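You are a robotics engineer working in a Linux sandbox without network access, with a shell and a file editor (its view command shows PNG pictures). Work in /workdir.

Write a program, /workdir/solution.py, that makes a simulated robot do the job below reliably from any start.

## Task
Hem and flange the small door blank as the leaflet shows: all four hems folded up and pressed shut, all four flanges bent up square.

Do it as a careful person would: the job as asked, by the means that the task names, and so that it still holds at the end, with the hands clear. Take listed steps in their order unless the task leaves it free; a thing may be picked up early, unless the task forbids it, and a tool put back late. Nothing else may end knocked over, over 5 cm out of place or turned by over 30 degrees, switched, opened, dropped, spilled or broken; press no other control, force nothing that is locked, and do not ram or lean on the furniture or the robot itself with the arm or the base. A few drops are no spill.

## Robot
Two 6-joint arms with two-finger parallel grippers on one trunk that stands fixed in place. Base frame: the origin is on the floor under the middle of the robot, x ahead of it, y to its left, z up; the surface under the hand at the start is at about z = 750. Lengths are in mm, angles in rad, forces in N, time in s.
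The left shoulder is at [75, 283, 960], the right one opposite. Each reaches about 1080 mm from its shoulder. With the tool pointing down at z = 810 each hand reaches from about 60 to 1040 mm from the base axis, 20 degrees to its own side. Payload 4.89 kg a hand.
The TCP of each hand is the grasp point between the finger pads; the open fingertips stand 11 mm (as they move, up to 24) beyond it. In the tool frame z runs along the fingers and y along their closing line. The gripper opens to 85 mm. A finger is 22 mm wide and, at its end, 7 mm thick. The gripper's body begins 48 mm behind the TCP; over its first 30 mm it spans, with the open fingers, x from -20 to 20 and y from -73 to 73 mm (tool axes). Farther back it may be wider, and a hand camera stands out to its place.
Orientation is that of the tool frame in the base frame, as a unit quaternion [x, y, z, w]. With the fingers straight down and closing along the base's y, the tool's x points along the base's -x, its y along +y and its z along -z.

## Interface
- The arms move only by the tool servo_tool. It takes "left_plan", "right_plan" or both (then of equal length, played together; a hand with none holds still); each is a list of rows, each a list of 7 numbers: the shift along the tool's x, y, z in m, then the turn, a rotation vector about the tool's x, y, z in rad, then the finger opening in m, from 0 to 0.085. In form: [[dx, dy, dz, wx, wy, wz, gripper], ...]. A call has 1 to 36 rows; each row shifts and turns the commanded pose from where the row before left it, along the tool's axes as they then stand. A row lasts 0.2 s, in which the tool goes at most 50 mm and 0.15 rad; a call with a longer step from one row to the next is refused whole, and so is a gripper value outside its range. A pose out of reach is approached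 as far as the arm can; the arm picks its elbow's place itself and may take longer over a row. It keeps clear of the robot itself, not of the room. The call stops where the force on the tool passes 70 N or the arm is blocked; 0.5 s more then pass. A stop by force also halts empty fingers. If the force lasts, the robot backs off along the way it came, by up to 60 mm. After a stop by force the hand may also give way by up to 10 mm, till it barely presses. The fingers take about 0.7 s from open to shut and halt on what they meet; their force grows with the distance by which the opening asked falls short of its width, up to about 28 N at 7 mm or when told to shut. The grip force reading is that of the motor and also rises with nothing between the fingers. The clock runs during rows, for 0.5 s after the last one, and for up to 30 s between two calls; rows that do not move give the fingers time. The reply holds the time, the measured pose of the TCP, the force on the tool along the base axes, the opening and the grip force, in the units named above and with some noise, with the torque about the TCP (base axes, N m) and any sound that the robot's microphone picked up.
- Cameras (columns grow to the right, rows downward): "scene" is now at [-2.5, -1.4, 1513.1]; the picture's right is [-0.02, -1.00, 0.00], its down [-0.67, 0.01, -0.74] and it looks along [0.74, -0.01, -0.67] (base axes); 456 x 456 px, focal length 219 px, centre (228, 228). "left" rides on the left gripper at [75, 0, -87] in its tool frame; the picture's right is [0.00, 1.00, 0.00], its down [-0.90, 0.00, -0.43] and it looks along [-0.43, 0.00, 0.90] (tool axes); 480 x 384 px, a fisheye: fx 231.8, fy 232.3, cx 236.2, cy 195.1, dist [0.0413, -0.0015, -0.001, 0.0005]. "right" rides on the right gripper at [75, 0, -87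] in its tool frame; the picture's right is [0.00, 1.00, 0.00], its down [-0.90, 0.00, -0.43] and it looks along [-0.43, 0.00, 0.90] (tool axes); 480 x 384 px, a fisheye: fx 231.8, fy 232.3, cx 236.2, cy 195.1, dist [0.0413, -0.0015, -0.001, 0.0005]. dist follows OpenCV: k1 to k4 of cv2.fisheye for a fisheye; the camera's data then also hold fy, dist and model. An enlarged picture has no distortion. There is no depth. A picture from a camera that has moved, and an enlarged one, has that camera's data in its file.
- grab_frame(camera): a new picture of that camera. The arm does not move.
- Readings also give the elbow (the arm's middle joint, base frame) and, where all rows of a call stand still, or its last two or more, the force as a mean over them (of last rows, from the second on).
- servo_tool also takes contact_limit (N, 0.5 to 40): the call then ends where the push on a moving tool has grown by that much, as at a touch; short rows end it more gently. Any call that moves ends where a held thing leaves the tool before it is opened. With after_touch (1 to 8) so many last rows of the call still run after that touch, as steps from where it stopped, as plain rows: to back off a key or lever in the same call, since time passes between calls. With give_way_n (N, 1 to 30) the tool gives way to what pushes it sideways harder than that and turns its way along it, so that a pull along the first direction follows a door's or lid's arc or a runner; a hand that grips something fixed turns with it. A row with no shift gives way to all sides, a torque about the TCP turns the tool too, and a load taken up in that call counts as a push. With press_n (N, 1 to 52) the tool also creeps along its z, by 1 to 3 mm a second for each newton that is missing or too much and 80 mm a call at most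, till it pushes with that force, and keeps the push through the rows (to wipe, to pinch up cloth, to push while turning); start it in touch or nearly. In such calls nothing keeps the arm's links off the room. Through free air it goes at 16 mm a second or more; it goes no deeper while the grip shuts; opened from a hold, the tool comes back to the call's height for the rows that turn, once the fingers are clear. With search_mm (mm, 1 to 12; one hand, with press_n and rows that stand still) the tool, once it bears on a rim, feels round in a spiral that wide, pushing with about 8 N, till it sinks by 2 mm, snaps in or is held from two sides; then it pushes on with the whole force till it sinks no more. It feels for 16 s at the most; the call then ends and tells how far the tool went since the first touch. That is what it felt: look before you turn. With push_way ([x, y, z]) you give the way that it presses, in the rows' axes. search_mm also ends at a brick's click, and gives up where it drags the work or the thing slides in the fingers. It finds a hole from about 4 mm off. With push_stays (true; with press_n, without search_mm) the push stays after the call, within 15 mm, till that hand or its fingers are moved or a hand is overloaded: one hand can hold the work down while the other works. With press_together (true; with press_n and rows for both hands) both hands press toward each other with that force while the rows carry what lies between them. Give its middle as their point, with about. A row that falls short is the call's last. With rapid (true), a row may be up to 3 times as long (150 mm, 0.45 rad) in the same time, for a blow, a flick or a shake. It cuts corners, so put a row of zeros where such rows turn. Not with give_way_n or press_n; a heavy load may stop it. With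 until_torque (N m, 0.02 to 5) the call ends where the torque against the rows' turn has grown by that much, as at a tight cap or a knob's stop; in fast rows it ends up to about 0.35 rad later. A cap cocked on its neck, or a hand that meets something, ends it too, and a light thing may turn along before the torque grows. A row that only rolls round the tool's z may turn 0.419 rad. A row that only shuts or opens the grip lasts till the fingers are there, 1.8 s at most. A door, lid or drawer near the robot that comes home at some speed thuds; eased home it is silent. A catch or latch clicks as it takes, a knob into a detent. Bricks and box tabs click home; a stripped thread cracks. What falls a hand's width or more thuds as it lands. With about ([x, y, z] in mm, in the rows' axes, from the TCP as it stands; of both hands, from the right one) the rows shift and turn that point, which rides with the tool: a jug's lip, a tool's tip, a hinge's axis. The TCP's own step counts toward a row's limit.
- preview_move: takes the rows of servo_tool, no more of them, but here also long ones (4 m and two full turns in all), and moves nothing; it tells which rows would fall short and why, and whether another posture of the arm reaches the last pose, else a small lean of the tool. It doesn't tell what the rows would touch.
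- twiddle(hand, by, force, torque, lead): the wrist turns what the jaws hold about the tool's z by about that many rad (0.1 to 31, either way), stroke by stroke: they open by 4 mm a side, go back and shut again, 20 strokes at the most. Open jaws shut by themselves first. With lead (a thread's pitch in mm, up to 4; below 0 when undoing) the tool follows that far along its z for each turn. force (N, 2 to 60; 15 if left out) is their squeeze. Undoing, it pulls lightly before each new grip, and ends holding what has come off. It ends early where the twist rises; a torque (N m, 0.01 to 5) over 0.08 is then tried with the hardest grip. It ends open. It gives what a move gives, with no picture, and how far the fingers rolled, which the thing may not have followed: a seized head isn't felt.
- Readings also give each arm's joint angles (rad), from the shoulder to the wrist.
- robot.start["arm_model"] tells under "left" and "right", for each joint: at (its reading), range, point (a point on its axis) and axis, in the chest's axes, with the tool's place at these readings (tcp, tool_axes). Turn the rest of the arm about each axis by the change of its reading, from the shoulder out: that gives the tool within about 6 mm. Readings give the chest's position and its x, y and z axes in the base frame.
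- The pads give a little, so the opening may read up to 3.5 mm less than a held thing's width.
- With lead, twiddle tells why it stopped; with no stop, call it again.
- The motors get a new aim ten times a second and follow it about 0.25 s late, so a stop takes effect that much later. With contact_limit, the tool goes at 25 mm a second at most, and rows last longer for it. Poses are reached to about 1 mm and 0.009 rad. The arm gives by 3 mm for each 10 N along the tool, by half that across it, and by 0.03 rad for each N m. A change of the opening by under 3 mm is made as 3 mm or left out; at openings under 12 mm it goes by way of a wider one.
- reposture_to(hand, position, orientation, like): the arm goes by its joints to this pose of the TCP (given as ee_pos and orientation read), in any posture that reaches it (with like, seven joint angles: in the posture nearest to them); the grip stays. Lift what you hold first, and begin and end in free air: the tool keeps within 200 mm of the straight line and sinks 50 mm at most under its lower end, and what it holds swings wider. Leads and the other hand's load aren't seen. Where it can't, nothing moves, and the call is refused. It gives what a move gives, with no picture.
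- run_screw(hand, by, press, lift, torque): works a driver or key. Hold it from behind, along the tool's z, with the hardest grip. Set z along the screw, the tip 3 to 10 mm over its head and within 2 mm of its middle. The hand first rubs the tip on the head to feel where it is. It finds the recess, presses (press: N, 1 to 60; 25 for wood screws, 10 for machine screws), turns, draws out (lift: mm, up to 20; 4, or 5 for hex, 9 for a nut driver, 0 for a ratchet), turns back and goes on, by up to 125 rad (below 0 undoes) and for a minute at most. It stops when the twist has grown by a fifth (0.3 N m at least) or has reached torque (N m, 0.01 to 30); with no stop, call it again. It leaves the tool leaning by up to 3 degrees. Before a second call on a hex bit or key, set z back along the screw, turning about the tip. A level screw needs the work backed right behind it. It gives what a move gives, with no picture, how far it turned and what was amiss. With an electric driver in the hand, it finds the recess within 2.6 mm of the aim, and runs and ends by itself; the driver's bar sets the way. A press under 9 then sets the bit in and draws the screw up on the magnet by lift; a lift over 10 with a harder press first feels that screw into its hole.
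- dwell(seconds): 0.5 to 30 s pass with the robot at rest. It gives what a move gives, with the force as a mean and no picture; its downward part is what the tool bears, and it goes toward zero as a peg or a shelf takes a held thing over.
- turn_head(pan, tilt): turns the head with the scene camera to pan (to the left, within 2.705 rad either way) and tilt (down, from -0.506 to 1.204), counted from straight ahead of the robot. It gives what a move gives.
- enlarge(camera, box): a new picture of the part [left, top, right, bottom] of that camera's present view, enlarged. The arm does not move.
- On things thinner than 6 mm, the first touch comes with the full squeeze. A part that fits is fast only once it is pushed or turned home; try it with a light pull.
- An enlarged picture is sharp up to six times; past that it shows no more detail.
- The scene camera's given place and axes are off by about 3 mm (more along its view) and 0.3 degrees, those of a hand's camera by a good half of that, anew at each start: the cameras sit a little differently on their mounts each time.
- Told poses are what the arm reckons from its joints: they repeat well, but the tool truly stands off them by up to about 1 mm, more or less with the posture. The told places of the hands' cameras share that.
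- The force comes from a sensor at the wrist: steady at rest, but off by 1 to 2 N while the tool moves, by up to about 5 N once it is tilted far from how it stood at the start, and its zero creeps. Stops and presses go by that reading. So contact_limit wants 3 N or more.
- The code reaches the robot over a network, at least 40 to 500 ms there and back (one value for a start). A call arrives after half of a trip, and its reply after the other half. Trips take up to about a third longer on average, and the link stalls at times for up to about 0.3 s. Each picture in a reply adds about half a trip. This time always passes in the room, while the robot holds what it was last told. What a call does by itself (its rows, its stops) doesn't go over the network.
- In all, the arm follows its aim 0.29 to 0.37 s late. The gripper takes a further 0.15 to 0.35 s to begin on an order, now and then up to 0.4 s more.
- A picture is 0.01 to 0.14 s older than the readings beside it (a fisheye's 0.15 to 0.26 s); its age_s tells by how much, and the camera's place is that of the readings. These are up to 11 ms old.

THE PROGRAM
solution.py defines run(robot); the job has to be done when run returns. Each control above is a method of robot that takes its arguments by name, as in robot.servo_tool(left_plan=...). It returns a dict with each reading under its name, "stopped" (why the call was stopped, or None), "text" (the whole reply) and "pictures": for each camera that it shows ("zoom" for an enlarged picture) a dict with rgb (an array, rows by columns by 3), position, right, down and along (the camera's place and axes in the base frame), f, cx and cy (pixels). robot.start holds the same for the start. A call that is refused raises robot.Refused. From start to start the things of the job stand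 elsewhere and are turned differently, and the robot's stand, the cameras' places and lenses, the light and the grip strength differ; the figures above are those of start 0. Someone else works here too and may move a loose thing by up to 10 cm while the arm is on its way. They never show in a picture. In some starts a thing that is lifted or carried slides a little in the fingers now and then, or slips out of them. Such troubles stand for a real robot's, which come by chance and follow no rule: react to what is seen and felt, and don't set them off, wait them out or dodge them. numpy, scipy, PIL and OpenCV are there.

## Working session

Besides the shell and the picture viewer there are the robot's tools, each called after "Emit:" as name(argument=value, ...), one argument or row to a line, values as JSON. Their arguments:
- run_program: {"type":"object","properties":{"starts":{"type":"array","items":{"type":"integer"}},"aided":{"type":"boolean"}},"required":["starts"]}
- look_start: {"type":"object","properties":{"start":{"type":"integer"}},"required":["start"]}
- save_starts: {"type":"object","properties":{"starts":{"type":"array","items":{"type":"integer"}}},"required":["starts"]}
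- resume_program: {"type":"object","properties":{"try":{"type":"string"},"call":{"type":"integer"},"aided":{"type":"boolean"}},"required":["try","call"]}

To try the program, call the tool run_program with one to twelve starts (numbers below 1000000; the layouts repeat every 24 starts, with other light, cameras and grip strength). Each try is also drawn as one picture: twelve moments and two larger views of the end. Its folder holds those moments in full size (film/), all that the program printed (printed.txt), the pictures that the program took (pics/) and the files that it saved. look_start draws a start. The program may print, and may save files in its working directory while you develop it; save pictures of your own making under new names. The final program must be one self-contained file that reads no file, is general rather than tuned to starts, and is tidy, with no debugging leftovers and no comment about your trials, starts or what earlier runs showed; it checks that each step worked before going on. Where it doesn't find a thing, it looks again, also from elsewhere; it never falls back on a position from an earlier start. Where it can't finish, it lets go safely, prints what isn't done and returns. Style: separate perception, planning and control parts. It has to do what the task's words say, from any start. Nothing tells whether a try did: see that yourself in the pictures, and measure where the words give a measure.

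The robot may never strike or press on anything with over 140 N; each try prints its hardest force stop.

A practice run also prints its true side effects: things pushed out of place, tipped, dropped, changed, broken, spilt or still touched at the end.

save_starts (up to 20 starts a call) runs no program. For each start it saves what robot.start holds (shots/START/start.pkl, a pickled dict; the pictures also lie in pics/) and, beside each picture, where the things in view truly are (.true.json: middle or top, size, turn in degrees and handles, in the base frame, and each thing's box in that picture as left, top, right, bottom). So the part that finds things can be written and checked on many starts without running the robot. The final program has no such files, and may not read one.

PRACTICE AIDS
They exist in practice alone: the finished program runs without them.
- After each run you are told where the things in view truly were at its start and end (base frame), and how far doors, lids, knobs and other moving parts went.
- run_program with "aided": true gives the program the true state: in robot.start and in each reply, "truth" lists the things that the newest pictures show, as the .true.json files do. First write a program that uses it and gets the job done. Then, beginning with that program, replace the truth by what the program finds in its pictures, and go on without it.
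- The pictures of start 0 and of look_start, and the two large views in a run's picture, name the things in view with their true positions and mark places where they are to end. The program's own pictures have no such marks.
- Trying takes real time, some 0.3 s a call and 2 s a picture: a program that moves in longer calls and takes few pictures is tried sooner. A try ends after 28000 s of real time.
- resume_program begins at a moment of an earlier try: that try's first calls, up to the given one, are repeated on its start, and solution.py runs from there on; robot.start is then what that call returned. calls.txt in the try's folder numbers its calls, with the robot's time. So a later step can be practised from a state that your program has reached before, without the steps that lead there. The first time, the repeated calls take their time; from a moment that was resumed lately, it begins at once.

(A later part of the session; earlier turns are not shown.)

Emit:
run_program(
  starts=[0,1,2,4,5,6,7,8,9,10,11],
  aided=true,
)

```text
start 0: the program crashed; ended at 6 s after 4 calls; force stops 0; side effects: none; picture: runs/012_start0/film.png
truly, at the start (base frame, mm): lock end hem of the small door blank middle [666.0, 99.0, 826.0], turned to -0.0 degrees (shut 0.0, open 90.0); lock end flange of the small door blank middle [687.0, 99.0, 826.0], turned to -0.0 degrees (shut 0.0, open 90.0); left side hem of the small door blank middle [783.0, 202.0, 826.0], turned to -0.0 degrees (shut 0.0, open 90.0); right side hem of the small door blank middle [783.0, -4.0, 826.0], turned to -0.0 degrees (shut 0.0, open 90.0); left side flange of the small door blank middle [783.0, 181.0, 826.0], turned to -0.0 degrees (shut 0.0, open 90.0); right side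 flange of the small door blank middle [783.0, 17.0, 826.0], turned to -0.0 degrees (shut 0.0, open 90.0); small door blank middle [783.0, 99.0, 826.0], turned -90.0 degrees
truly, at the end (base frame, mm): 
truly, parts that move: lock end hem of the small door blank turns from 0 (shut) to 90 (open) degrees: -0 at the start, -0 to -0 on the way, -0 at the end; lock end flange of the small door blank turns from 0 (shut) to 90 (open) degrees: -0 at the start, -0 to -0 on the way, -0 at the end; left side hem of the small door blank turns from 0 (shut) to 90 (open) degrees: -0 at the start, -0 to -0 on the way, -0 at the end; right side hem of the small door blank turns from 0 (shut) to 90 (open) degrees: -0 at the start, -0 to -0 on the way, -0 at the end; left side flange of the small door blank turns from 0 (shut) to 90 (open) degrees: -0 at the start, -0 to -0 on the way, -0 at the end; right side flange of the small door blank turns from 0 (shut) to 90 (open) degrees: -0 at the start, -0 to -0 on the way, -0 at the end
{'position': 'ndarray', 'right': 'ndarray', 'down': 'ndarray', 'along': 'ndarray', 'f': 'float', 'cx': 'float', 'cy': 'float', 'age_s': 'float', 'rgb': 'ndarray'}
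Traceback (most recent call last):
  File "solution.py", line 103, in run
    B=Blank(); B.c=np.array(T['small door blank']['centre']); B.c[2]=ZS
                            ~^^^^^^^^^^^^^^^^^^^^
KeyError: 'small door blank'

start 1: the program crashed; ended at 5 s after 4 calls; force stops 0; side effects: none; picture: runs/012_start1/film.png
truly, at the start (base frame, mm): lock end hem of the small door blank middle [636.0, 75.0, 826.0], turned to -0.0 degrees (shut 0.0, open 90.0); right side hem of the small door blank middle [754.0, -27.0, 826.0], turned to -0.0 degrees (shut 0.0, open 90.0); lock end flange of the small door blank middle [657.0, 75.0, 826.0], turned to -0.0 degrees (shut 0.0, open 90.0); right side flange of the small door blank middle [754.0, -6.0, 826.0], turned to -0.0 degrees (shut 0.0, open 90.0); small door blank middle [753.0, 76.0, 826.0], turned -89.0 degrees; left side hem of the small door blank middle [752.0, 180.0, 826.0], turned to -0.0 degrees (shut 0.0, open 90.0); left side flange of the small door blank middle [752.0, 158.0, 826.0], turned to -0.0 degrees (shut 0.0, open 90.0); channel offcut middle [753.0, 76.0, 787.0], turned -89.0 degrees; leaflet middle [871.0, -354.0, 883.0], turned -106.0 degrees
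truly, at the end (base frame, mm): 
truly, parts that move: lock end hem of the small door blank turns from 0 (shut) to 90 (open) degrees: -0 at the start, -0 to -0 on the way, -0 at the end; right side hem of the small door blank turns from 0 (shut) to 90 (open) degrees: -0 at the start, -0 to -0 on the way, -0 at the end; lock end flange of the small door blank turns from 0 (shut) to 90 (open) degrees: -0 at the start, -0 to -0 on the way, -0 at the end; right side flange of the small door blank turns from 0 (shut) to 90 (open) degrees: -0 at the start, -0 to -0 on the way, -0 at the end; left side hem of the small door blank turns from 0 (shut) to 90 (open) degrees: -0 at the start, -0 to -0 on the way, -0 at the end; left side flange of the small door blank turns from 0 (shut) to 90 (open) degrees: -0 at the start, -0 to -0 on the way, -0 at the end
{'position': 'ndarray', 'right': 'ndarray', 'down': 'ndarray', 'along': 'ndarray', 'f': 'float', 'cx': 'float', 'cy': 'float', 'age_s': 'float', 'rgb': 'ndarray'}
Traceback (most recent call last):
  File "solution.py", line 103, in run
    B=Blank(); B.c=np.array(T['small door blank']['centre']); B.c[2]=ZS
                            ~^^^^^^^^^^^^^^^^^^^^
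KeyError: 'small door blank'

start 2: the program crashed; ended at 7 s after 4 calls; force stops 0; side effects: none; picture: runs/012_start2/film.png
truly, at the start (base frame, mm): right side hem of the small door blank middle [745.0, 33.0, 826.0], turned to -0.0 degrees (shut 0.0, open 90.0); left side hem of the small door blank middle [735.0, 239.0, 826.0], turned to -0.0 degrees (shut 0.0, open 90.0); lock end hem of the small door blank middle [623.0, 130.0, 826.0], turned to -0.0 degrees (shut 0.0, open 90.0); right side flange of the small door blank middle [744.0, 54.0, 826.0], turned to -0.0 degrees (shut 0.0, open 90.0); lock end flange of the small door blank middle [645.0, 131.0, 826.0], turned to -0.0 degrees (shut 0.0, open 90.0); left side flange of the small door blank middle [736.0, 218.0, 826.0], turned to -0.0 degrees (shut 0.0, open 90.0); cotton rag middle [795.0, 401.0, 765.0], its own corners [[794.0, 461.0, 751.0], [892.0, 410.0, 755.0], [823.0, 341.0, 761.0], [677.0, 446.0, 751.0]], 36% lying open; small door blank middle [740.0, 136.0, 826.0], turned -87.0 degrees; channel offcut middle [740.0, 136.0, 787.0], turned -87.0 degrees
truly, at the end (base frame, mm): 
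truly, parts that move: right side hem of the small door blank turns from 0 (shut) to 90 (open) degrees: -0 at the start, -0 to -0 on the way, -0 at the end; left side hem of the small door blank turns from 0 (shut) to 90 (open) degrees: -0 at the start, -0 to -0 on the way, -0 at the end; lock end hem of the small door blank turns from 0 (shut) to 90 (open) degrees: -0 at the start, -0 to -0 on the way, -0 at the end; right side flange of the small door blank turns from 0 (shut) to 90 (open) degrees: -0 at the start, -0 to -0 on the way, -0 at the end; lock end flange of the small door blank turns from 0 (shut) to 90 (open) degrees: -0 at the start, -0 to -0 on the way, -0 at the end; left side flange of the small door blank turns from 0 (shut) to 90 (open) degrees: -0 at the start, -0 to -0 on the way, -0 at the end
{'position': 'ndarray', 'right': 'ndarray', 'down': 'ndarray', 'along': 'ndarray', 'f': 'float', 'cx': 'float', 'cy': 'float', 'age_s': 'float', 'rgb': 'ndarray'}
Traceback (most recent call last):
  File "solution.py", line 103, in run
    B=Blank(); B.c=np.array(T['small door blank']['centre']); B.c[2]=ZS
                            ~^^^^^^^^^^^^^^^^^^^^
KeyError: 'small door blank'

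start 4: the program crashed; ended at 5 s after 4 calls; force stops 0; side effects: none; picture: runs/012_start4/film.png
truly, at the start (base frame, mm): left side hem of the small door blank middle [738.0, -38.0, 826.0], turned to -0.0 degrees (shut 0.0, open 90.0); lock end hem of the small door blank middle [611.0, -130.0, 826.0], turned to -0.0 degrees (shut 0.0, open 90.0); left side flange of the small door blank middle [736.0, -60.0, 826.0], turned to -0.0 degrees (shut 0.0, open 90.0); lock end flange of the small door blank middle [633.0, -132.0, 826.0], turned to -0.0 degrees (shut 0.0, open 90.0); right side hem of the small door blank middle [718.0, -244.0, 826.0], turned to -0.0 degrees (shut 0.0, open 90.0); right side flange of the small door blank middle [720.0, -223.0, 826.0], turned to -0.0 degrees (shut 0.0, open 90.0); leaflet middle [739.0, -598.0, 883.0], turned -119.0 degrees; small door blank middle [728.0, -141.0, 826.0], turned -96.0 degrees; channel offcut middle [728.0, -141.0, 787.0], turned -96.0 degrees; cotton rag middle [820.0, 113.0, 765.0], its own corners [[828.0, 173.0, 751.0], [917.0, 108.0, 755.0], [840.0, 50.0, 761.0], [710.0, 174.0, 751.0]], 36% lying open
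truly, at the end (base frame, mm): 
truly, parts that move: left side hem of the small door blank turns from 0 (shut) to 90 (open) degrees: -0 at the start, -0 to -0 on the way, -0 at the end; lock end hem of the small door blank turns from 0 (shut) to 90 (open) degrees: -0 at the start, -0 to -0 on the way, -0 at the end; left side flange of the small door blank turns from 0 (shut) to 90 (open) degrees: -0 at the start, -0 to -0 on the way, -0 at the end; lock end flange of the small door blank turns from 0 (shut) to 90 (open) degrees: -0 at the start, -0 to -0 on the way, -0 at the end; right side hem of the small door blank turns from 0 (shut) to 90 (open) degrees: -0 at the start, -0 to -0 on the way, -0 at the end; right side flange of the small door blank turns from 0 (shut) to 90 (open) degrees: -0 at the start, -0 to -0 on the way, -0 at the end
{'position': 'ndarray', 'right': 'ndarray', 'down': 'ndarray', 'along': 'ndarray', 'f': 'float', 'cx': 'float', 'cy': 'float', 'age_s': 'float', 'rgb': 'ndarray'}
Traceback (most recent call last):
  File "solution.py", line 103, in run
    B=Blank(); B.c=np.array(T['small door blank']['centre']); B.c[2]=ZS
                            ~^^^^^^^^^^^^^^^^^^^^
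KeyError: 'small door blank'

start 5: the program crashed; ended at 5 s after 4 calls; force stops 0; side effects: none; picture: runs/012_start5/film.png
truly, at the start (base frame, mm): right side hem of the small door blank middle [723.0, -169.0, 826.0], turned to -0.0 degrees (shut 0.0, open 90.0); right side flange of the small door blank middle [724.0, -148.0, 826.0], turned to -0.0 degrees (shut 0.0, open 90.0); lock end hem of the small door blank middle [612.0, -59.0, 826.0], turned to -0.0 degrees (shut 0.0, open 90.0); lock end flange of the small door blank middle [634.0, -60.0, 826.0], turned to -0.0 degrees (shut 0.0, open 90.0); leaflet middle [757.0, -405.0, 883.0], turned -126.0 degrees; small door blank middle [729.0, -66.0, 826.0], turned -94.0 degrees; channel offcut middle [729.0, -66.0, 787.0], turned -94.0 degrees; left side hem of the small door blank middle [736.0, 37.0, 826.0], turned to -0.0 degrees (shut 0.0, open 90.0); left side flange of the small door blank middle [734.0, 15.0, 826.0], turned to -0.0 degrees (shut 0.0, open 90.0); hinge end flange of the small door blank middle [825.0, -72.0, 826.0], turned to -0.0 degrees (shut 0.0, open 90.0); hinge end hem of the small door blank middle [846.0, -74.0, 826.0], turned to -0.0 degrees (shut 0.0, open 90.0)
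truly, at the end (base frame, mm): 
truly, parts that move: right side hem of the small door blank turns from 0 (shut) to 90 (open) degrees: -0 at the start, -0 to -0 on the way, -0 at the end; right side flange of the small door blank turns from 0 (shut) to 90 (open) degrees: -0 at the start, -0 to -0 on the way, -0 at the end; lock end hem of the small door blank turns from 0 (shut) to 90 (open) degrees: -0 at the start, -0 to -0 on the way, -0 at the end; lock end flange of the small door blank turns from 0 (shut) to 90 (open) degrees: -0 at the start, -0 to -0 on the way, -0 at the end; left side hem of the small door blank turns from 0 (shut) to 90 (open) degrees: -0 at the start, -0 to -0 on the way, -0 at the end; left side flange of the small door blank turns from 0 (shut) to 90 (open) degrees: -0 at the start, -0 to -0 on the way, -0 at the end; hinge end flange of the small door blank turns from 0 (shut) to 90 (open) degrees: -0 at the start, -0 to -0 on the way, -0 at the end; hinge end hem of the small door blank turns from 0 (shut) to 90 (open) degrees: -0 at the start, -0 to -0 on the way, -0 at the end
{'position': 'ndarray', 'right': 'ndarray', 'down': 'ndarray', 'along': 'ndarray', 'f': 'float', 'cx': 'float', 'cy': 'float', 'age_s': 'float', 'rgb': 'ndarray'}
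Traceback (most recent call last):
  File "solution.py", line 103, in run
    B=Blank(); B.c=np.array(T['small door blank']['centre']); B.c[2]=ZS
                            ~^^^^^^^^^^^^^^^^^^^^
KeyError: 'small door blank'

start 6: the program crashed; ended at 6 s after 4 calls; force stops 0; side effects: none; picture: runs/012_start6/film.png
truly, at the start (base frame, mm): right side hem of the small door blank middle [641.0, -128.0, 826.0], turned to -0.0 degrees (shut 0.0, open 90.0); right side flange of the small door blank middle [642.0, -107.0, 826.0], turned to -0.0 degrees (shut 0.0, open 90.0); left side hem of the small door blank middle [650.0, 78.0, 826.0], turned to -0.0 degrees (shut 0.0, open 90.0); lock end hem of the small door blank middle [529.0, -20.0, 826.0], turned to -0.0 degrees (shut 0.0, open 90.0); lock end flange of the small door blank middle [550.0, -21.0, 826.0], turned to -0.0 degrees (shut 0.0, open 90.0); left side flange of the small door blank middle [649.0, 56.0, 826.0], turned to -0.0 degrees (shut 0.0, open 90.0); small door blank middle [646.0, -25.0, 826.0], turned -93.0 degrees; leaflet middle [766.0, -361.0, 883.0], turned -112.0 degrees; channel offcut middle [646.0, -25.0, 787.0], turned -93.0 degrees; cotton rag middle [724.0, 233.0, 765.0], its own corners [[729.0, 294.0, 751.0], [822.0, 233.0, 755.0], [747.0, 171.0, 761.0], [612.0, 289.0, 751.0]], 36% lying open; hinge end flange of the small door blank middle [742.0, -30.0, 826.0], turned to -0.0 degrees (shut 0.0, open 90.0)
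truly, at the end (base frame, mm): 
truly, parts that move: right side hem of the small door blank turns from 0 (shut) to 90 (open) degrees: -0 at the start, -0 to -0 on the way, -0 at the end; right side flange of the small door blank turns from 0 (shut) to 90 (open) degrees: -0 at the start, -0 to -0 on the way, -0 at the end; left side hem of the small door blank turns from 0 (shut) to 90 (open) degrees: -0 at the start, -0 to -0 on the way, -0 at the end; lock end hem of the small door blank turns from 0 (shut) to 90 (open) degrees: -0 at the start, -0 to -0 on the way, -0 at the end; lock end flange of the small door blank turns from 0 (shut) to 90 (open) degrees: -0 at the start, -0 to -0 on the way, -0 at the end; left side flange of the small door blank turns from 0 (shut) to 90 (open) degrees: -0 at the start, -0 to -0 on the way, -0 at the end; hinge end flange of the small door blank turns from 0 (shut) to 90 (open) degrees: -0 at the start, -0 to -0 on the way, -0 at the end
{'position': 'ndarray', 'right': 'ndarray', 'down': 'ndarray', 'along': 'ndarray', 'f': 'float', 'cx': 'float', 'cy': 'float', 'age_s': 'float', 'rgb': 'ndarray'}
Traceback (most recent call last):
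  File "solution.py", line 103, in run
    B=Blank(); B.c=np.array(T['small door blank']['centre']); B.c[2]=ZS
                            ~^^^^^^^^^^^^^^^^^^^^
KeyError: 'small door blank'

start 7: the program crashed; ended at 7 s after 4 calls; force stops 0; side effects: none; picture: runs/012_start7/film.png
truly, at the start (base frame, mm): leaflet middle [749.0, -458.0, 883.0], turned -123.0 degrees; right side hem of the small door blank middle [703.0, -240.0, 826.0], turned to -0.0 degrees (shut 0.0, open 90.0); right side flange of the small door blank middle [705.0, -219.0, 826.0], turned to -0.0 degrees (shut 0.0, open 90.0); left side hem of the small door blank middle [727.0, -35.0, 826.0], turned to -0.0 degrees (shut 0.0, open 90.0); lock end hem of the small door blank middle [598.0, -124.0, 826.0], turned to -0.0 degrees (shut 0.0, open 90.0); left side flange of the small door blank middle [724.0, -56.0, 826.0], turned to -0.0 degrees (shut 0.0, open 90.0); lock end flange of the small door blank middle [620.0, -126.0, 826.0], turned to -0.0 degrees (shut 0.0, open 90.0); small door blank middle [715.0, -137.0, 826.0], turned -97.0 degrees; channel offcut middle [715.0, -137.0, 787.0], turned -97.0 degrees; hinge end flange of the small door blank middle [810.0, -148.0, 826.0], turned to -0.0 degrees (shut 0.0, open 90.0); hinge end hem of the small door blank middle [831.0, -151.0, 826.0], turned to -0.0 degrees (shut 0.0, open 90.0); cotton rag middle [812.0, 115.0, 765.0], its own corners [[821.0, 175.0, 751.0], [909.0, 108.0, 755.0], [830.0, 52.0, 761.0], [703.0, 179.0, 751.0]], 36% lying open
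truly, at the end (base frame, mm): 
truly, parts that move: right side hem of the small door blank turns from 0 (shut) to 90 (open) degrees: -0 at the start, -0 to -0 on the way, -0 at the end; right side flange of the small door blank turns from 0 (shut) to 90 (open) degrees: -0 at the start, -0 to -0 on the way, -0 at the end; left side hem of the small door blank turns from 0 (shut) to 90 (open) degrees: -0 at the start, -0 to -0 on the way, -0 at the end; lock end hem of the small door blank turns from 0 (shut) to 90 (open) degrees: -0 at the start, -0 to -0 on the way, -0 at the end; left side flange of the small door blank turns from 0 (shut) to 90 (open) degrees: -0 at the start, -0 to -0 on the way, -0 at the end; lock end flange of the small door blank turns from 0 (shut) to 90 (open) degrees: -0 at the start, -0 to -0 on the way, -0 at the end; hinge end flange of the small door blank turns from 0 (shut) to 90 (open) degrees: -0 at the start, -0 to -0 on the way, -0 at the end; hinge end hem of the small door blank turns from 0 (shut) to 90 (open) degrees: -0 at the start, -0 to -0 on the way, -0 at the end
{'position': 'ndarray', 'right': 'ndarray', 'down': 'ndarray', 'along': 'ndarray', 'f': 'float', 'cx': 'float', 'cy': 'float', 'age_s': 'float', 'rgb': 'ndarray'}
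Traceback (most recent call last):
  File "solution.py", line 103, in run
    B=Blank(); B.c=np.array(T['small door blank']['centre']); B.c[2]=ZS
                            ~^^^^^^^^^^^^^^^^^^^^
KeyError: 'small door blank'

start 8: the program crashed; ended at 5 s after 4 calls; force stops 0; side effects: none; picture: runs/012_start8/film.png
truly, at the start (base frame, mm): lock end hem of the small door blank middle [671.0, 161.0, 826.0], turned to -0.0 degrees (shut 0.0, open 90.0); lock end flange of the small door blank middle [692.0, 162.0, 826.0], turned to -0.0 degrees (shut 0.0, open 90.0)
truly, at the end (base frame, mm): 
truly, parts that move: lock end hem of the small door blank turns from 0 (shut) to 90 (open) degrees: -0 at the start, -0 to -0 on the way, -0 at the end; lock end flange of the small door blank turns from 0 (shut) to 90 (open) degrees: -0 at the start, -0 to -0 on the way, -0 at the end
{'position': 'ndarray', 'right': 'ndarray', 'down': 'ndarray', 'along': 'ndarray', 'f': 'float', 'cx': 'float', 'cy': 'float', 'age_s': 'float', 'rgb': 'ndarray'}
Traceback (most recent call last):
  File "solution.py", line 103, in run
    B=Blank(); B.c=np.array(T['small door blank']['centre']); B.c[2]=ZS
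                            ~^^^^^^^^^^^^^^^^^^^^
KeyError: 'small door blank'

start 9: the program crashed; ended at 6 s after 4 calls; force stops 0; side effects: none; picture: runs/012_start9/film.png
truly, at the start (base frame, mm): lock end hem of the small door blank middle [646.0, 61.0, 826.0], turned to -0.0 degrees (shut 0.0, open 90.0); lock end flange of the small door blank middle [667.0, 63.0, 826.0], turned to -0.0 degrees (shut 0.0, open 90.0); right side hem of the small door blank middle [774.0, -28.0, 826.0], turned to -0.0 degrees (shut 0.0, open 90.0); right side flange of the small door blank middle [771.0, -7.0, 826.0], turned to -0.0 degrees (shut 0.0, open 90.0); small door blank middle [762.0, 74.0, 826.0], turned -83.0 degrees; left side hem of the small door blank middle [750.0, 177.0, 826.0], turned to -0.0 degrees (shut 0.0, open 90.0); channel offcut middle [762.0, 74.0, 787.0], turned -83.0 degrees; left side flange of the small door blank middle [752.0, 156.0, 826.0], turned to -0.0 degrees (shut 0.0, open 90.0)
truly, at the end (base frame, mm): 
truly, parts that move: lock end hem of the small door blank turns from 0 (shut) to 90 (open) degrees: -0 at the start, -0 to -0 on the way, -0 at the end; lock end flange of the small door blank turns from 0 (shut) to 90 (open) degrees: -0 at the start, -0 to -0 on the way, -0 at the end; right side hem of the small door blank turns from 0 (shut) to 90 (open) degrees: -0 at the start, -0 to -0 on the way, -0 at the end; right side flange of the small door blank turns from 0 (shut) to 90 (open) degrees: -0 at the start, -0 to -0 on the way, -0 at the end; left side hem of the small door blank turns from 0 (shut) to 90 (open) degrees: -0 at the start, -0 to -0 on the way, -0 at the end; left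 side flange of the small door blank turns from 0 (shut) to 90 (open) degrees: -0 at the start, -0 to -0 on the way, -0 at the end
{'position': 'ndarray', 'right': 'ndarray', 'down': 'ndarray', 'along': 'ndarray', 'f': 'float', 'cx': 'float', 'cy': 'float', 'age_s': 'float', 'rgb': 'ndarray'}
Traceback (most recent call last):
  File "solution.py", line 103, in run
    B=Blank(); B.c=np.array(T['small door blank']['centre']); B.c[2]=ZS
                            ~^^^^^^^^^^^^^^^^^^^^
KeyError: 'small door blank'

start 10: the program crashed; ended at 5 s after 4 calls; force stops 0; side effects: none; picture: runs/012_start10/film.png
truly, at the start (base frame, mm): left side hem of the small door blank middle [643.0, 101.0, 826.0], turned to -0.0 degrees (shut 0.0, open 90.0); left side flange of the small door blank middle [646.0, 79.0, 826.0], turned to -0.0 degrees (shut 0.0, open 90.0); lock end hem of the small door blank middle [539.0, -16.0, 826.0], turned to -0.0 degrees (shut 0.0, open 90.0); lock end flange of the small door blank middle [560.0, -13.0, 826.0], turned to -0.0 degrees (shut 0.0, open 90.0); small door blank middle [655.0, -2.0, 826.0], turned -83.0 degrees; right side hem of the small door blank middle [667.0, -105.0, 826.0], turned to -0.0 degrees (shut 0.0, open 90.0); cotton rag middle [691.0, 266.0, 765.0], its own corners [[686.0, 326.0, 751.0], [788.0, 282.0, 755.0], [724.0, 208.0, 761.0], [571.0, 303.0, 751.0]], 36% lying open; right side flange of the small door blank middle [665.0, -83.0, 826.0], turned to -0.0 degrees (shut 0.0, open 90.0); channel offcut middle [655.0, -2.0, 787.0], turned -83.0 degrees; hinge end flange of the small door blank middle [750.0, 9.0, 826.0], turned to -0.0 degrees (shut 0.0, open 90.0); hinge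 end hem of the small door blank middle [772.0, 12.0, 826.0], turned to -0.0 degrees (shut 0.0, open 90.0); leaflet middle [818.0, -348.0, 883.0], turned -109.0 degrees
truly, at the end (base frame, mm): 
truly, parts that move: left side hem of the small door blank turns from 0 (shut) to 90 (open) degrees: -0 at the start, -0 to -0 on the way, -0 at the end; left side flange of the small door blank turns from 0 (shut) to 90 (open) degrees: -0 at the start, -0 to -0 on the way, -0 at the end; lock end hem of the small door blank turns from 0 (shut) to 90 (open) degrees: -0 at the start, -0 to -0 on the way, -0 at the end; lock end flange of the small door blank turns from 0 (shut) to 90 (open) degrees: -0 at the start, -0 to -0 on the way, -0 at the end; right side hem of the small door blank turns from 0 (shut) to 90 (open) degrees: -0 at the start, -0 to -0 on the way, -0 at the end; right side flange of the small door blank turns from 0 (shut) to 90 (open) degrees: -0 at the start, -0 to -0 on the way, -0 at the end; hinge end flange of the small door blank turns from 0 (shut) to 90 (open) degrees: -0 at the start, -0 to -0 on the way, -0 at the end; hinge end hem of the small door blank turns from 0 (shut) to 90 (open) degrees: -0 at the start, -0 to -0 on the way, -0 at the end
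{'position': 'ndarray', 'right': 'ndarray', 'down': 'ndarray', 'along': 'ndarray', 'f': 'float', 'cx': 'float', 'cy': 'float', 'age_s': 'float', 'rgb': 'ndarray'}
Traceback (most recent call last):
  File "solution.py", line 103, in run
    B=Blank(); B.c=np.array(T['small door blank']['centre']); B.c[2]=ZS
                            ~^^^^^^^^^^^^^^^^^^^^
KeyError: 'small door blank'

start 11: the program crashed; ended at 6 s after 4 calls; force stops 0; side effects: none; picture: runs/012_start11/film.png
truly, at the start (base frame, mm): left side hem of the small door blank middle [770.0, 254.0, 826.0], turned to -0.0 degrees (shut 0.0, open 90.0); cotton rag middle [829.0, 416.0, 765.0], its own corners [[828.0, 476.0, 751.0], [926.0, 425.0, 755.0], [858.0, 356.0, 761.0], [711.0, 460.0, 751.0]], 36% lying open; left side flange of the small door blank middle [772.0, 232.0, 826.0], turned to -0.0 degrees (shut 0.0, open 90.0); lock end hem of the small door blank middle [659.0, 144.0, 826.0], turned to -0.0 degrees (shut 0.0, open 90.0); right side hem of the small door blank middle [782.0, 47.0, 826.0], turned to -0.0 degrees (shut 0.0, open 90.0); lock end flange of the small door blank middle [680.0, 145.0, 826.0], turned to -0.0 degrees (shut 0.0, open 90.0); right side flange of the small door blank middle [781.0, 69.0, 826.0], turned to -0.0 degrees (shut 0.0, open 90.0)
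truly, at the end (base frame, mm): 
truly, parts that move: left side hem of the small door blank turns from 0 (shut) to 90 (open) degrees: -0 at the start, -0 to -0 on the way, -0 at the end; left side flange of the small door blank turns from 0 (shut) to 90 (open) degrees: -0 at the start, -0 to -0 on the way, -0 at the end; lock end hem of the small door blank turns from 0 (shut) to 90 (open) degrees: -0 at the start, -0 to -0 on the way, -0 at the end; right side hem of the small door blank turns from 0 (shut) to 90 (open) degrees: -0 at the start, -0 to -0 on the way, -0 at the end; lock end flange of the small door blank turns from 0 (shut) to 90 (open) degrees: -0 at the start, -0 to -0 on the way, -0 at the end; right side flange of the small door blank turns from 0 (shut) to 90 (open) degrees: -0 at the start, -0 to -0 on the way, -0 at the end
{'position': 'ndarray', 'right': 'ndarray', 'down': 'ndarray', 'along': 'ndarray', 'f': 'float', 'cx': 'float', 'cy': 'float', 'age_s': 'float', 'rgb': 'ndarray'}
Traceback (most recent call last):
  File "solution.py", line 103, in run
    B=Blank(); B.c=np.array(T['small door blank']['centre']); B.c[2]=ZS
                            ~^^^^^^^^^^^^^^^^^^^^
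KeyError: 'small door blank'
```

```bash
cd /workdir; ls; ls dev runs; cat dev/lib.py; cat dev/e5.py
```

```text
dev
pics
runs
shots
solution.py
start0
dev:
e1.py
e2.py
e3.py
e4.py
e5.py
e6.py
e7.py
kin.py
last.sh
lib.py
mont.py

runs:
002_start0
003_start0
004_start3
005_start3
006_start3
007_start3
008_start3
009_start3
010_start3
011_start3
012_start0
012_start1
012_start10
012_start11
012_start2
012_start4
012_start5
012_start6
012_start7
012_start8
012_start9
import numpy as np, time
from scipy.spatial.transform import Rotation as Rot
from PIL import Image
np.set_printoptions(precision=2, suppress=True, linewidth=200)
Z = np.array([0,0,1.0])
def rv(axis, a): 
    return Rot.from_rotvec(np.asarray(axis,float)*a).as_matrix()
def toolR(heading, pitch, side=1):
    """heading: horizontal direction of fingers; pitch: 0 horizontal, pi/2 down. closing line in the vertical plane"""
    h = np.array([np.cos(heading), np.sin(heading), 0])
    z = h*np.cos(pitch) - Z*np.sin(pitch)
    x = np.cross(Z, h)*side
    return np.column_stack([x, np.cross(z,x), z])
class Arm:
    def __init__(s, robot, name):
        s.robot, s.name = robot, name
        s.r = robot.start
        s.p, s.R = s.meas()
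        s.g = s.r[name+'_width']/1000
        s.g = min(s.g, 0.085)
    def meas(s):
        return np.array(s.r[s.name+'_ee_pos']), Rot.from_quat(s.r[s.name+'_orientation']).as_matrix()
    def rows(s, way, step=40, turn=0.13):
        rows=[]; p,R=s.p,s.R
        for (p1,R1,g) in way:
            w=Rot.from_matrix(R.T@R1).as_rotvec()
            n=max(1,int(np.ceil(max(np.linalg.norm(p1-p)/step, np.linalg.norm(w)/turn))))
            p0,R0=p,R
            for i in range(1,n+1):
                pn=p0+(p1-p0)*i/n; Rn=R0@Rot.from_rotvec(w*i/n).as_matrix()
                rows.append(([*(R.T@(pn-p)/1000), *Rot.from_matrix(R.T@Rn).as_rotvec(), g],pn,Rn))
                p,R=pn,Rn
        return rows
    def go(s, way, step=40, turn=0.13, sync=True, **kw):
        if sync and np.linalg.norm(s.r[s.name+'_contact_force'])<4.5: s.p,s.R=s.meas()
        rows=s.rows(way,step,turn)
        for i in range(0,len(rows),36):
            ch=rows[i:i+36]
            s.r=s.robot.servo_tool(**{s.name+'_plan':[[float(v) for v in c[0]] for c in ch]},**kw)
            s.p,s.R,s.g=ch[-1][1],ch[-1][2],ch[-1][0][6]
            extra=[l for l in s.r['text'].split('\n') if not l.startswith(('clock','left_','right_','chest','head','left joints','right joints','stops so far'))]
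            if extra: print('   NOTE',extra)
            if s.r['stopped'] or 'out of reach' in s.r['text']:
                print('STOPPED',s.r['stopped']); s.p,s.R=s.meas(); break
        return s.r
    def to(s,p=None,R=None,g=None,hold=0,**kw):
        w=(s.p if p is None else np.array(p,float), s.R if R is None else R, s.g if g is None else g)
        return s.go([w]*(1+hold),**kw)
    def show(s,tag=''):
        p,R=s.meas(); r=s.r; n=s.name
        print(tag,'t',r['clock'],'p',p,'dp',p-s.p,'dR',np.degrees(Rot.from_matrix(R@s.R.T).as_rotvec()),'F',r[n+'_contact_force'],'T',r[n+'_torque'],'w',r[n+'_width'],r[n+'_grip_force'])
def short(n):
    return n.replace(' of the small door blank','').replace(' side','').replace(' end','')
def truth(r):
    return {short(t['name']):t for t in r.get('truth',[])}
def showtruth(r):
    T=truth(r)
    print('   ',{k:(t['now'] if 'now' in t else (t['centre'],t.get('yaw'),t.get('tilt'))) for k,t in T.items() if k not in('leaflet',)})
def peek(robot,cam='left',keys=None):
    r=robot.grab_frame(camera=cam); T=truth(r)
    print('      >',{k:(t['now'] if 'now' in t else (t['centre'],t.get('yaw'),t.get('tilt'))) for k,t in T.items() if (k not in('leaflet','cotton rag') and (t.get('now',1)!=0))})
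    return T
TIP=24.8; ZS=825.6
rad=np.radians
def U(a): return np.array([np.cos(a),np.sin(a),0])
def wrap(a): return (a+np.pi)%(2*np.pi)-np.pi
NAMES=['hinge','left','lock','right']
HALF=[82,68,82,68]
class Blank: pass
def look(robot,A,B,tag=''):
    R=toolR(0,rad(90),1)@rv(Z,0)
    R=np.array([[-1,0,0],[0,1,0],[0,0,-1.]]); R=rv([0,1,0],rad(-10))@R
    cam=B.c+np.array([-90,0,270]); p=cam-R@np.array([75,0,-87])
    A.to(A.p*[1,1,0]+[0,0,max(A.p[2],930)])
    A.to(p,R,0.085,hold=1)
    r=robot.grab_frame(camera=A.name); T=truth(r)
    robot.enlarge(camera=A.name,box=[106,25,366,285])
    pts=[];loc=[]
    for k,n in enumerate(NAMES):
        if n+' flange' in T: pts.append(T[n+' flange']['pivot'][:2]); loc.append(U(k*np.pi/2)[:2]*HALF[k])
        if n+' hem' in T and abs(T[n+' flange']['now'])<3: pts.append(T[n+' hem']['pivot'][:2]); loc.append(U(k*np.pi/2)[:2]*(HALF[k]+28))
    pts=np.array(pts)@[1,1j]; loc=np.array(loc)@[1,1j]
    rot=np.sum((pts-pts.mean())*np.conj(loc-loc.mean())); rot/=abs(rot); c=pts.mean()-rot*loc.mean()
    B.c=np.array([c.real,c.imag,ZS]); B.yaw=np.angle(rot)
    print(tag,'LOOK',B.c,round(np.degrees(B.yaw),1),{k:t['now'] for k,t in T.items() if t.get('now',0)!=0})
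def pose(piv,H,a,side,r,up=0):
    R=toolR(H,rad(a),side); return piv-R[:,2]*r+Z*up,R
def raise_(robot,A,B,k,hem,side):
    H=B.yaw+k*np.pi/2+np.pi; piv=B.c-U(H)*(HALF[k]+(28 if hem else 0))
    th=35; r0=27 if hem else 28; r1=29.5 if hem else 33; g=0.026 if hem else 0.044
    A.to(piv-U(H)*50+Z*110,toolR(H,rad(70),side),g)
    A.go([(*pose(piv,H,th,side,r0+40),g),]); A.go([(*pose(piv,H,th,side,r0),g)]*2,step=12); A.show('pre')
    A.to(g=0,hold=1); A.show('shut'); 
    if not hem: peek(robot,A.name)
    piv=piv+U(H)*0
    A.go([(*pose(piv,H,a,side,r0+(r1-r0)*min(1,(a-th)/30)),0) for a in list(np.arange(th+2.5,90.1,2.5))+[90]]); A.show('up')
    if not hem: peek(robot,A.name)
    A.to(g=0.010,hold=1); A.show('open')
    r=30 if hem else 31
    A.to(*pose(piv,H,90,side,r),hold=1); A.to(g=0,hold=1); A.show('reseat')
    if not hem: peek(robot,A.name)
    return H,r
def turn(robot,A,B,k,hem,side,H,r,ang,c1):
    d=HALF[k]+(28 if hem else 0); way=[]
    n=max(6,int(abs(ang)/0.07))
    for s in np.linspace(0,1,n+1)[1:]:
        c=B.c+(c1-B.c)*s; Hs=H+ang*s; a=90+(18*min(1,3*s) if hem else 0)
        way.append((*pose(c-U(Hs)*d,Hs,a,side,r),0))
    H+=ang; piv=c1-U(H)*d
    if hem: way+=[(*pose(piv,H,a,side,r),0) for a in np.arange(110,130.1,2.5)]
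    A.go(way+way[-1:]); A.show('turned')
    assert A.r[A.name+'_width']>0.5
    B.c=c1; B.yaw+=ang
    A.to(g=0.008,hold=1); A.to(A.p-A.R[:,2]*35,step=10)
    return H,piv
def press(robot,A,H,piv,side):
    h=U(H); R=toolR(H-np.pi/2,np.pi/2,1)
    A.to(piv+h*9+Z*(TIP+60),R,0); A.to(piv+h*9+Z*(TIP+15),R,0,hold=1)
    A.go([(piv+h*s+Z*(TIP+z),R,0) for s,z in [(9,6),(10,2),(10,-3),(10,-9),(10,-9),(10,-9)]],step=1.5); A.show('pressed')
    A.to(piv+h*10+Z*(TIP+30),step=10)
def slide(robot,A,B,c1):
    if np.linalg.norm(c1-B.c)<4: return
    A.to(B.c+Z*(TIP+45),g=0); A.to(B.c+Z*(TIP+3),step=10); A.to(B.c+Z*(TIP-3),step=2)
    A.to(c1+Z*(TIP-3),step=5,hold=1); A.show('slid'); A.to(c1+Z*(TIP+45),step=10); B.c=c1
def run(robot):
    T=truth(robot.start)
    B=Blank(); B.c=np.array(T['small door blank']['centre']); B.c[2]=ZS
    L=Arm(robot,'left'); Rr=Arm(robot,'right')
    Rr.to([380,-450,1150]); A=L
    look(robot,A,B)
    C=B.c.copy(); f=U(B.yaw); l=np.cross(Z,f); pi=np.pi
    plan=[(1,1,-1,-pi/2,-25,0),(3,1,1,pi/2,0,34),(2,1,-1,-pi,-38,0),(0,1,1,pi/2,-15,48),
          (3,0,-1,-pi,-15,0),(1,0,1,pi/2,0,0),(0,0,-1,-pi,0,0),(2,0,1,0,0,0)]
    for i,(k,hem,side,ang,df,dl) in enumerate(plan):
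        print('=== op',i,NAMES[k],hem)
        H,r=raise_(robot,A,B,k,hem,side)
        H,piv=turn(robot,A,B,k,hem,side,H,r,ang,C+f*df+l*dl)
        if hem:
            look(robot,A,B,'mid'); piv=B.c-U(H)*(HALF[k]+28)
            press(robot,A,H,piv,side)
            kn=plan[i+1][0]
            slide(robot,A,B,C+f*(HALF[kn]-83))
        look(robot,A,B)
    A.to([400,400,1150])
```

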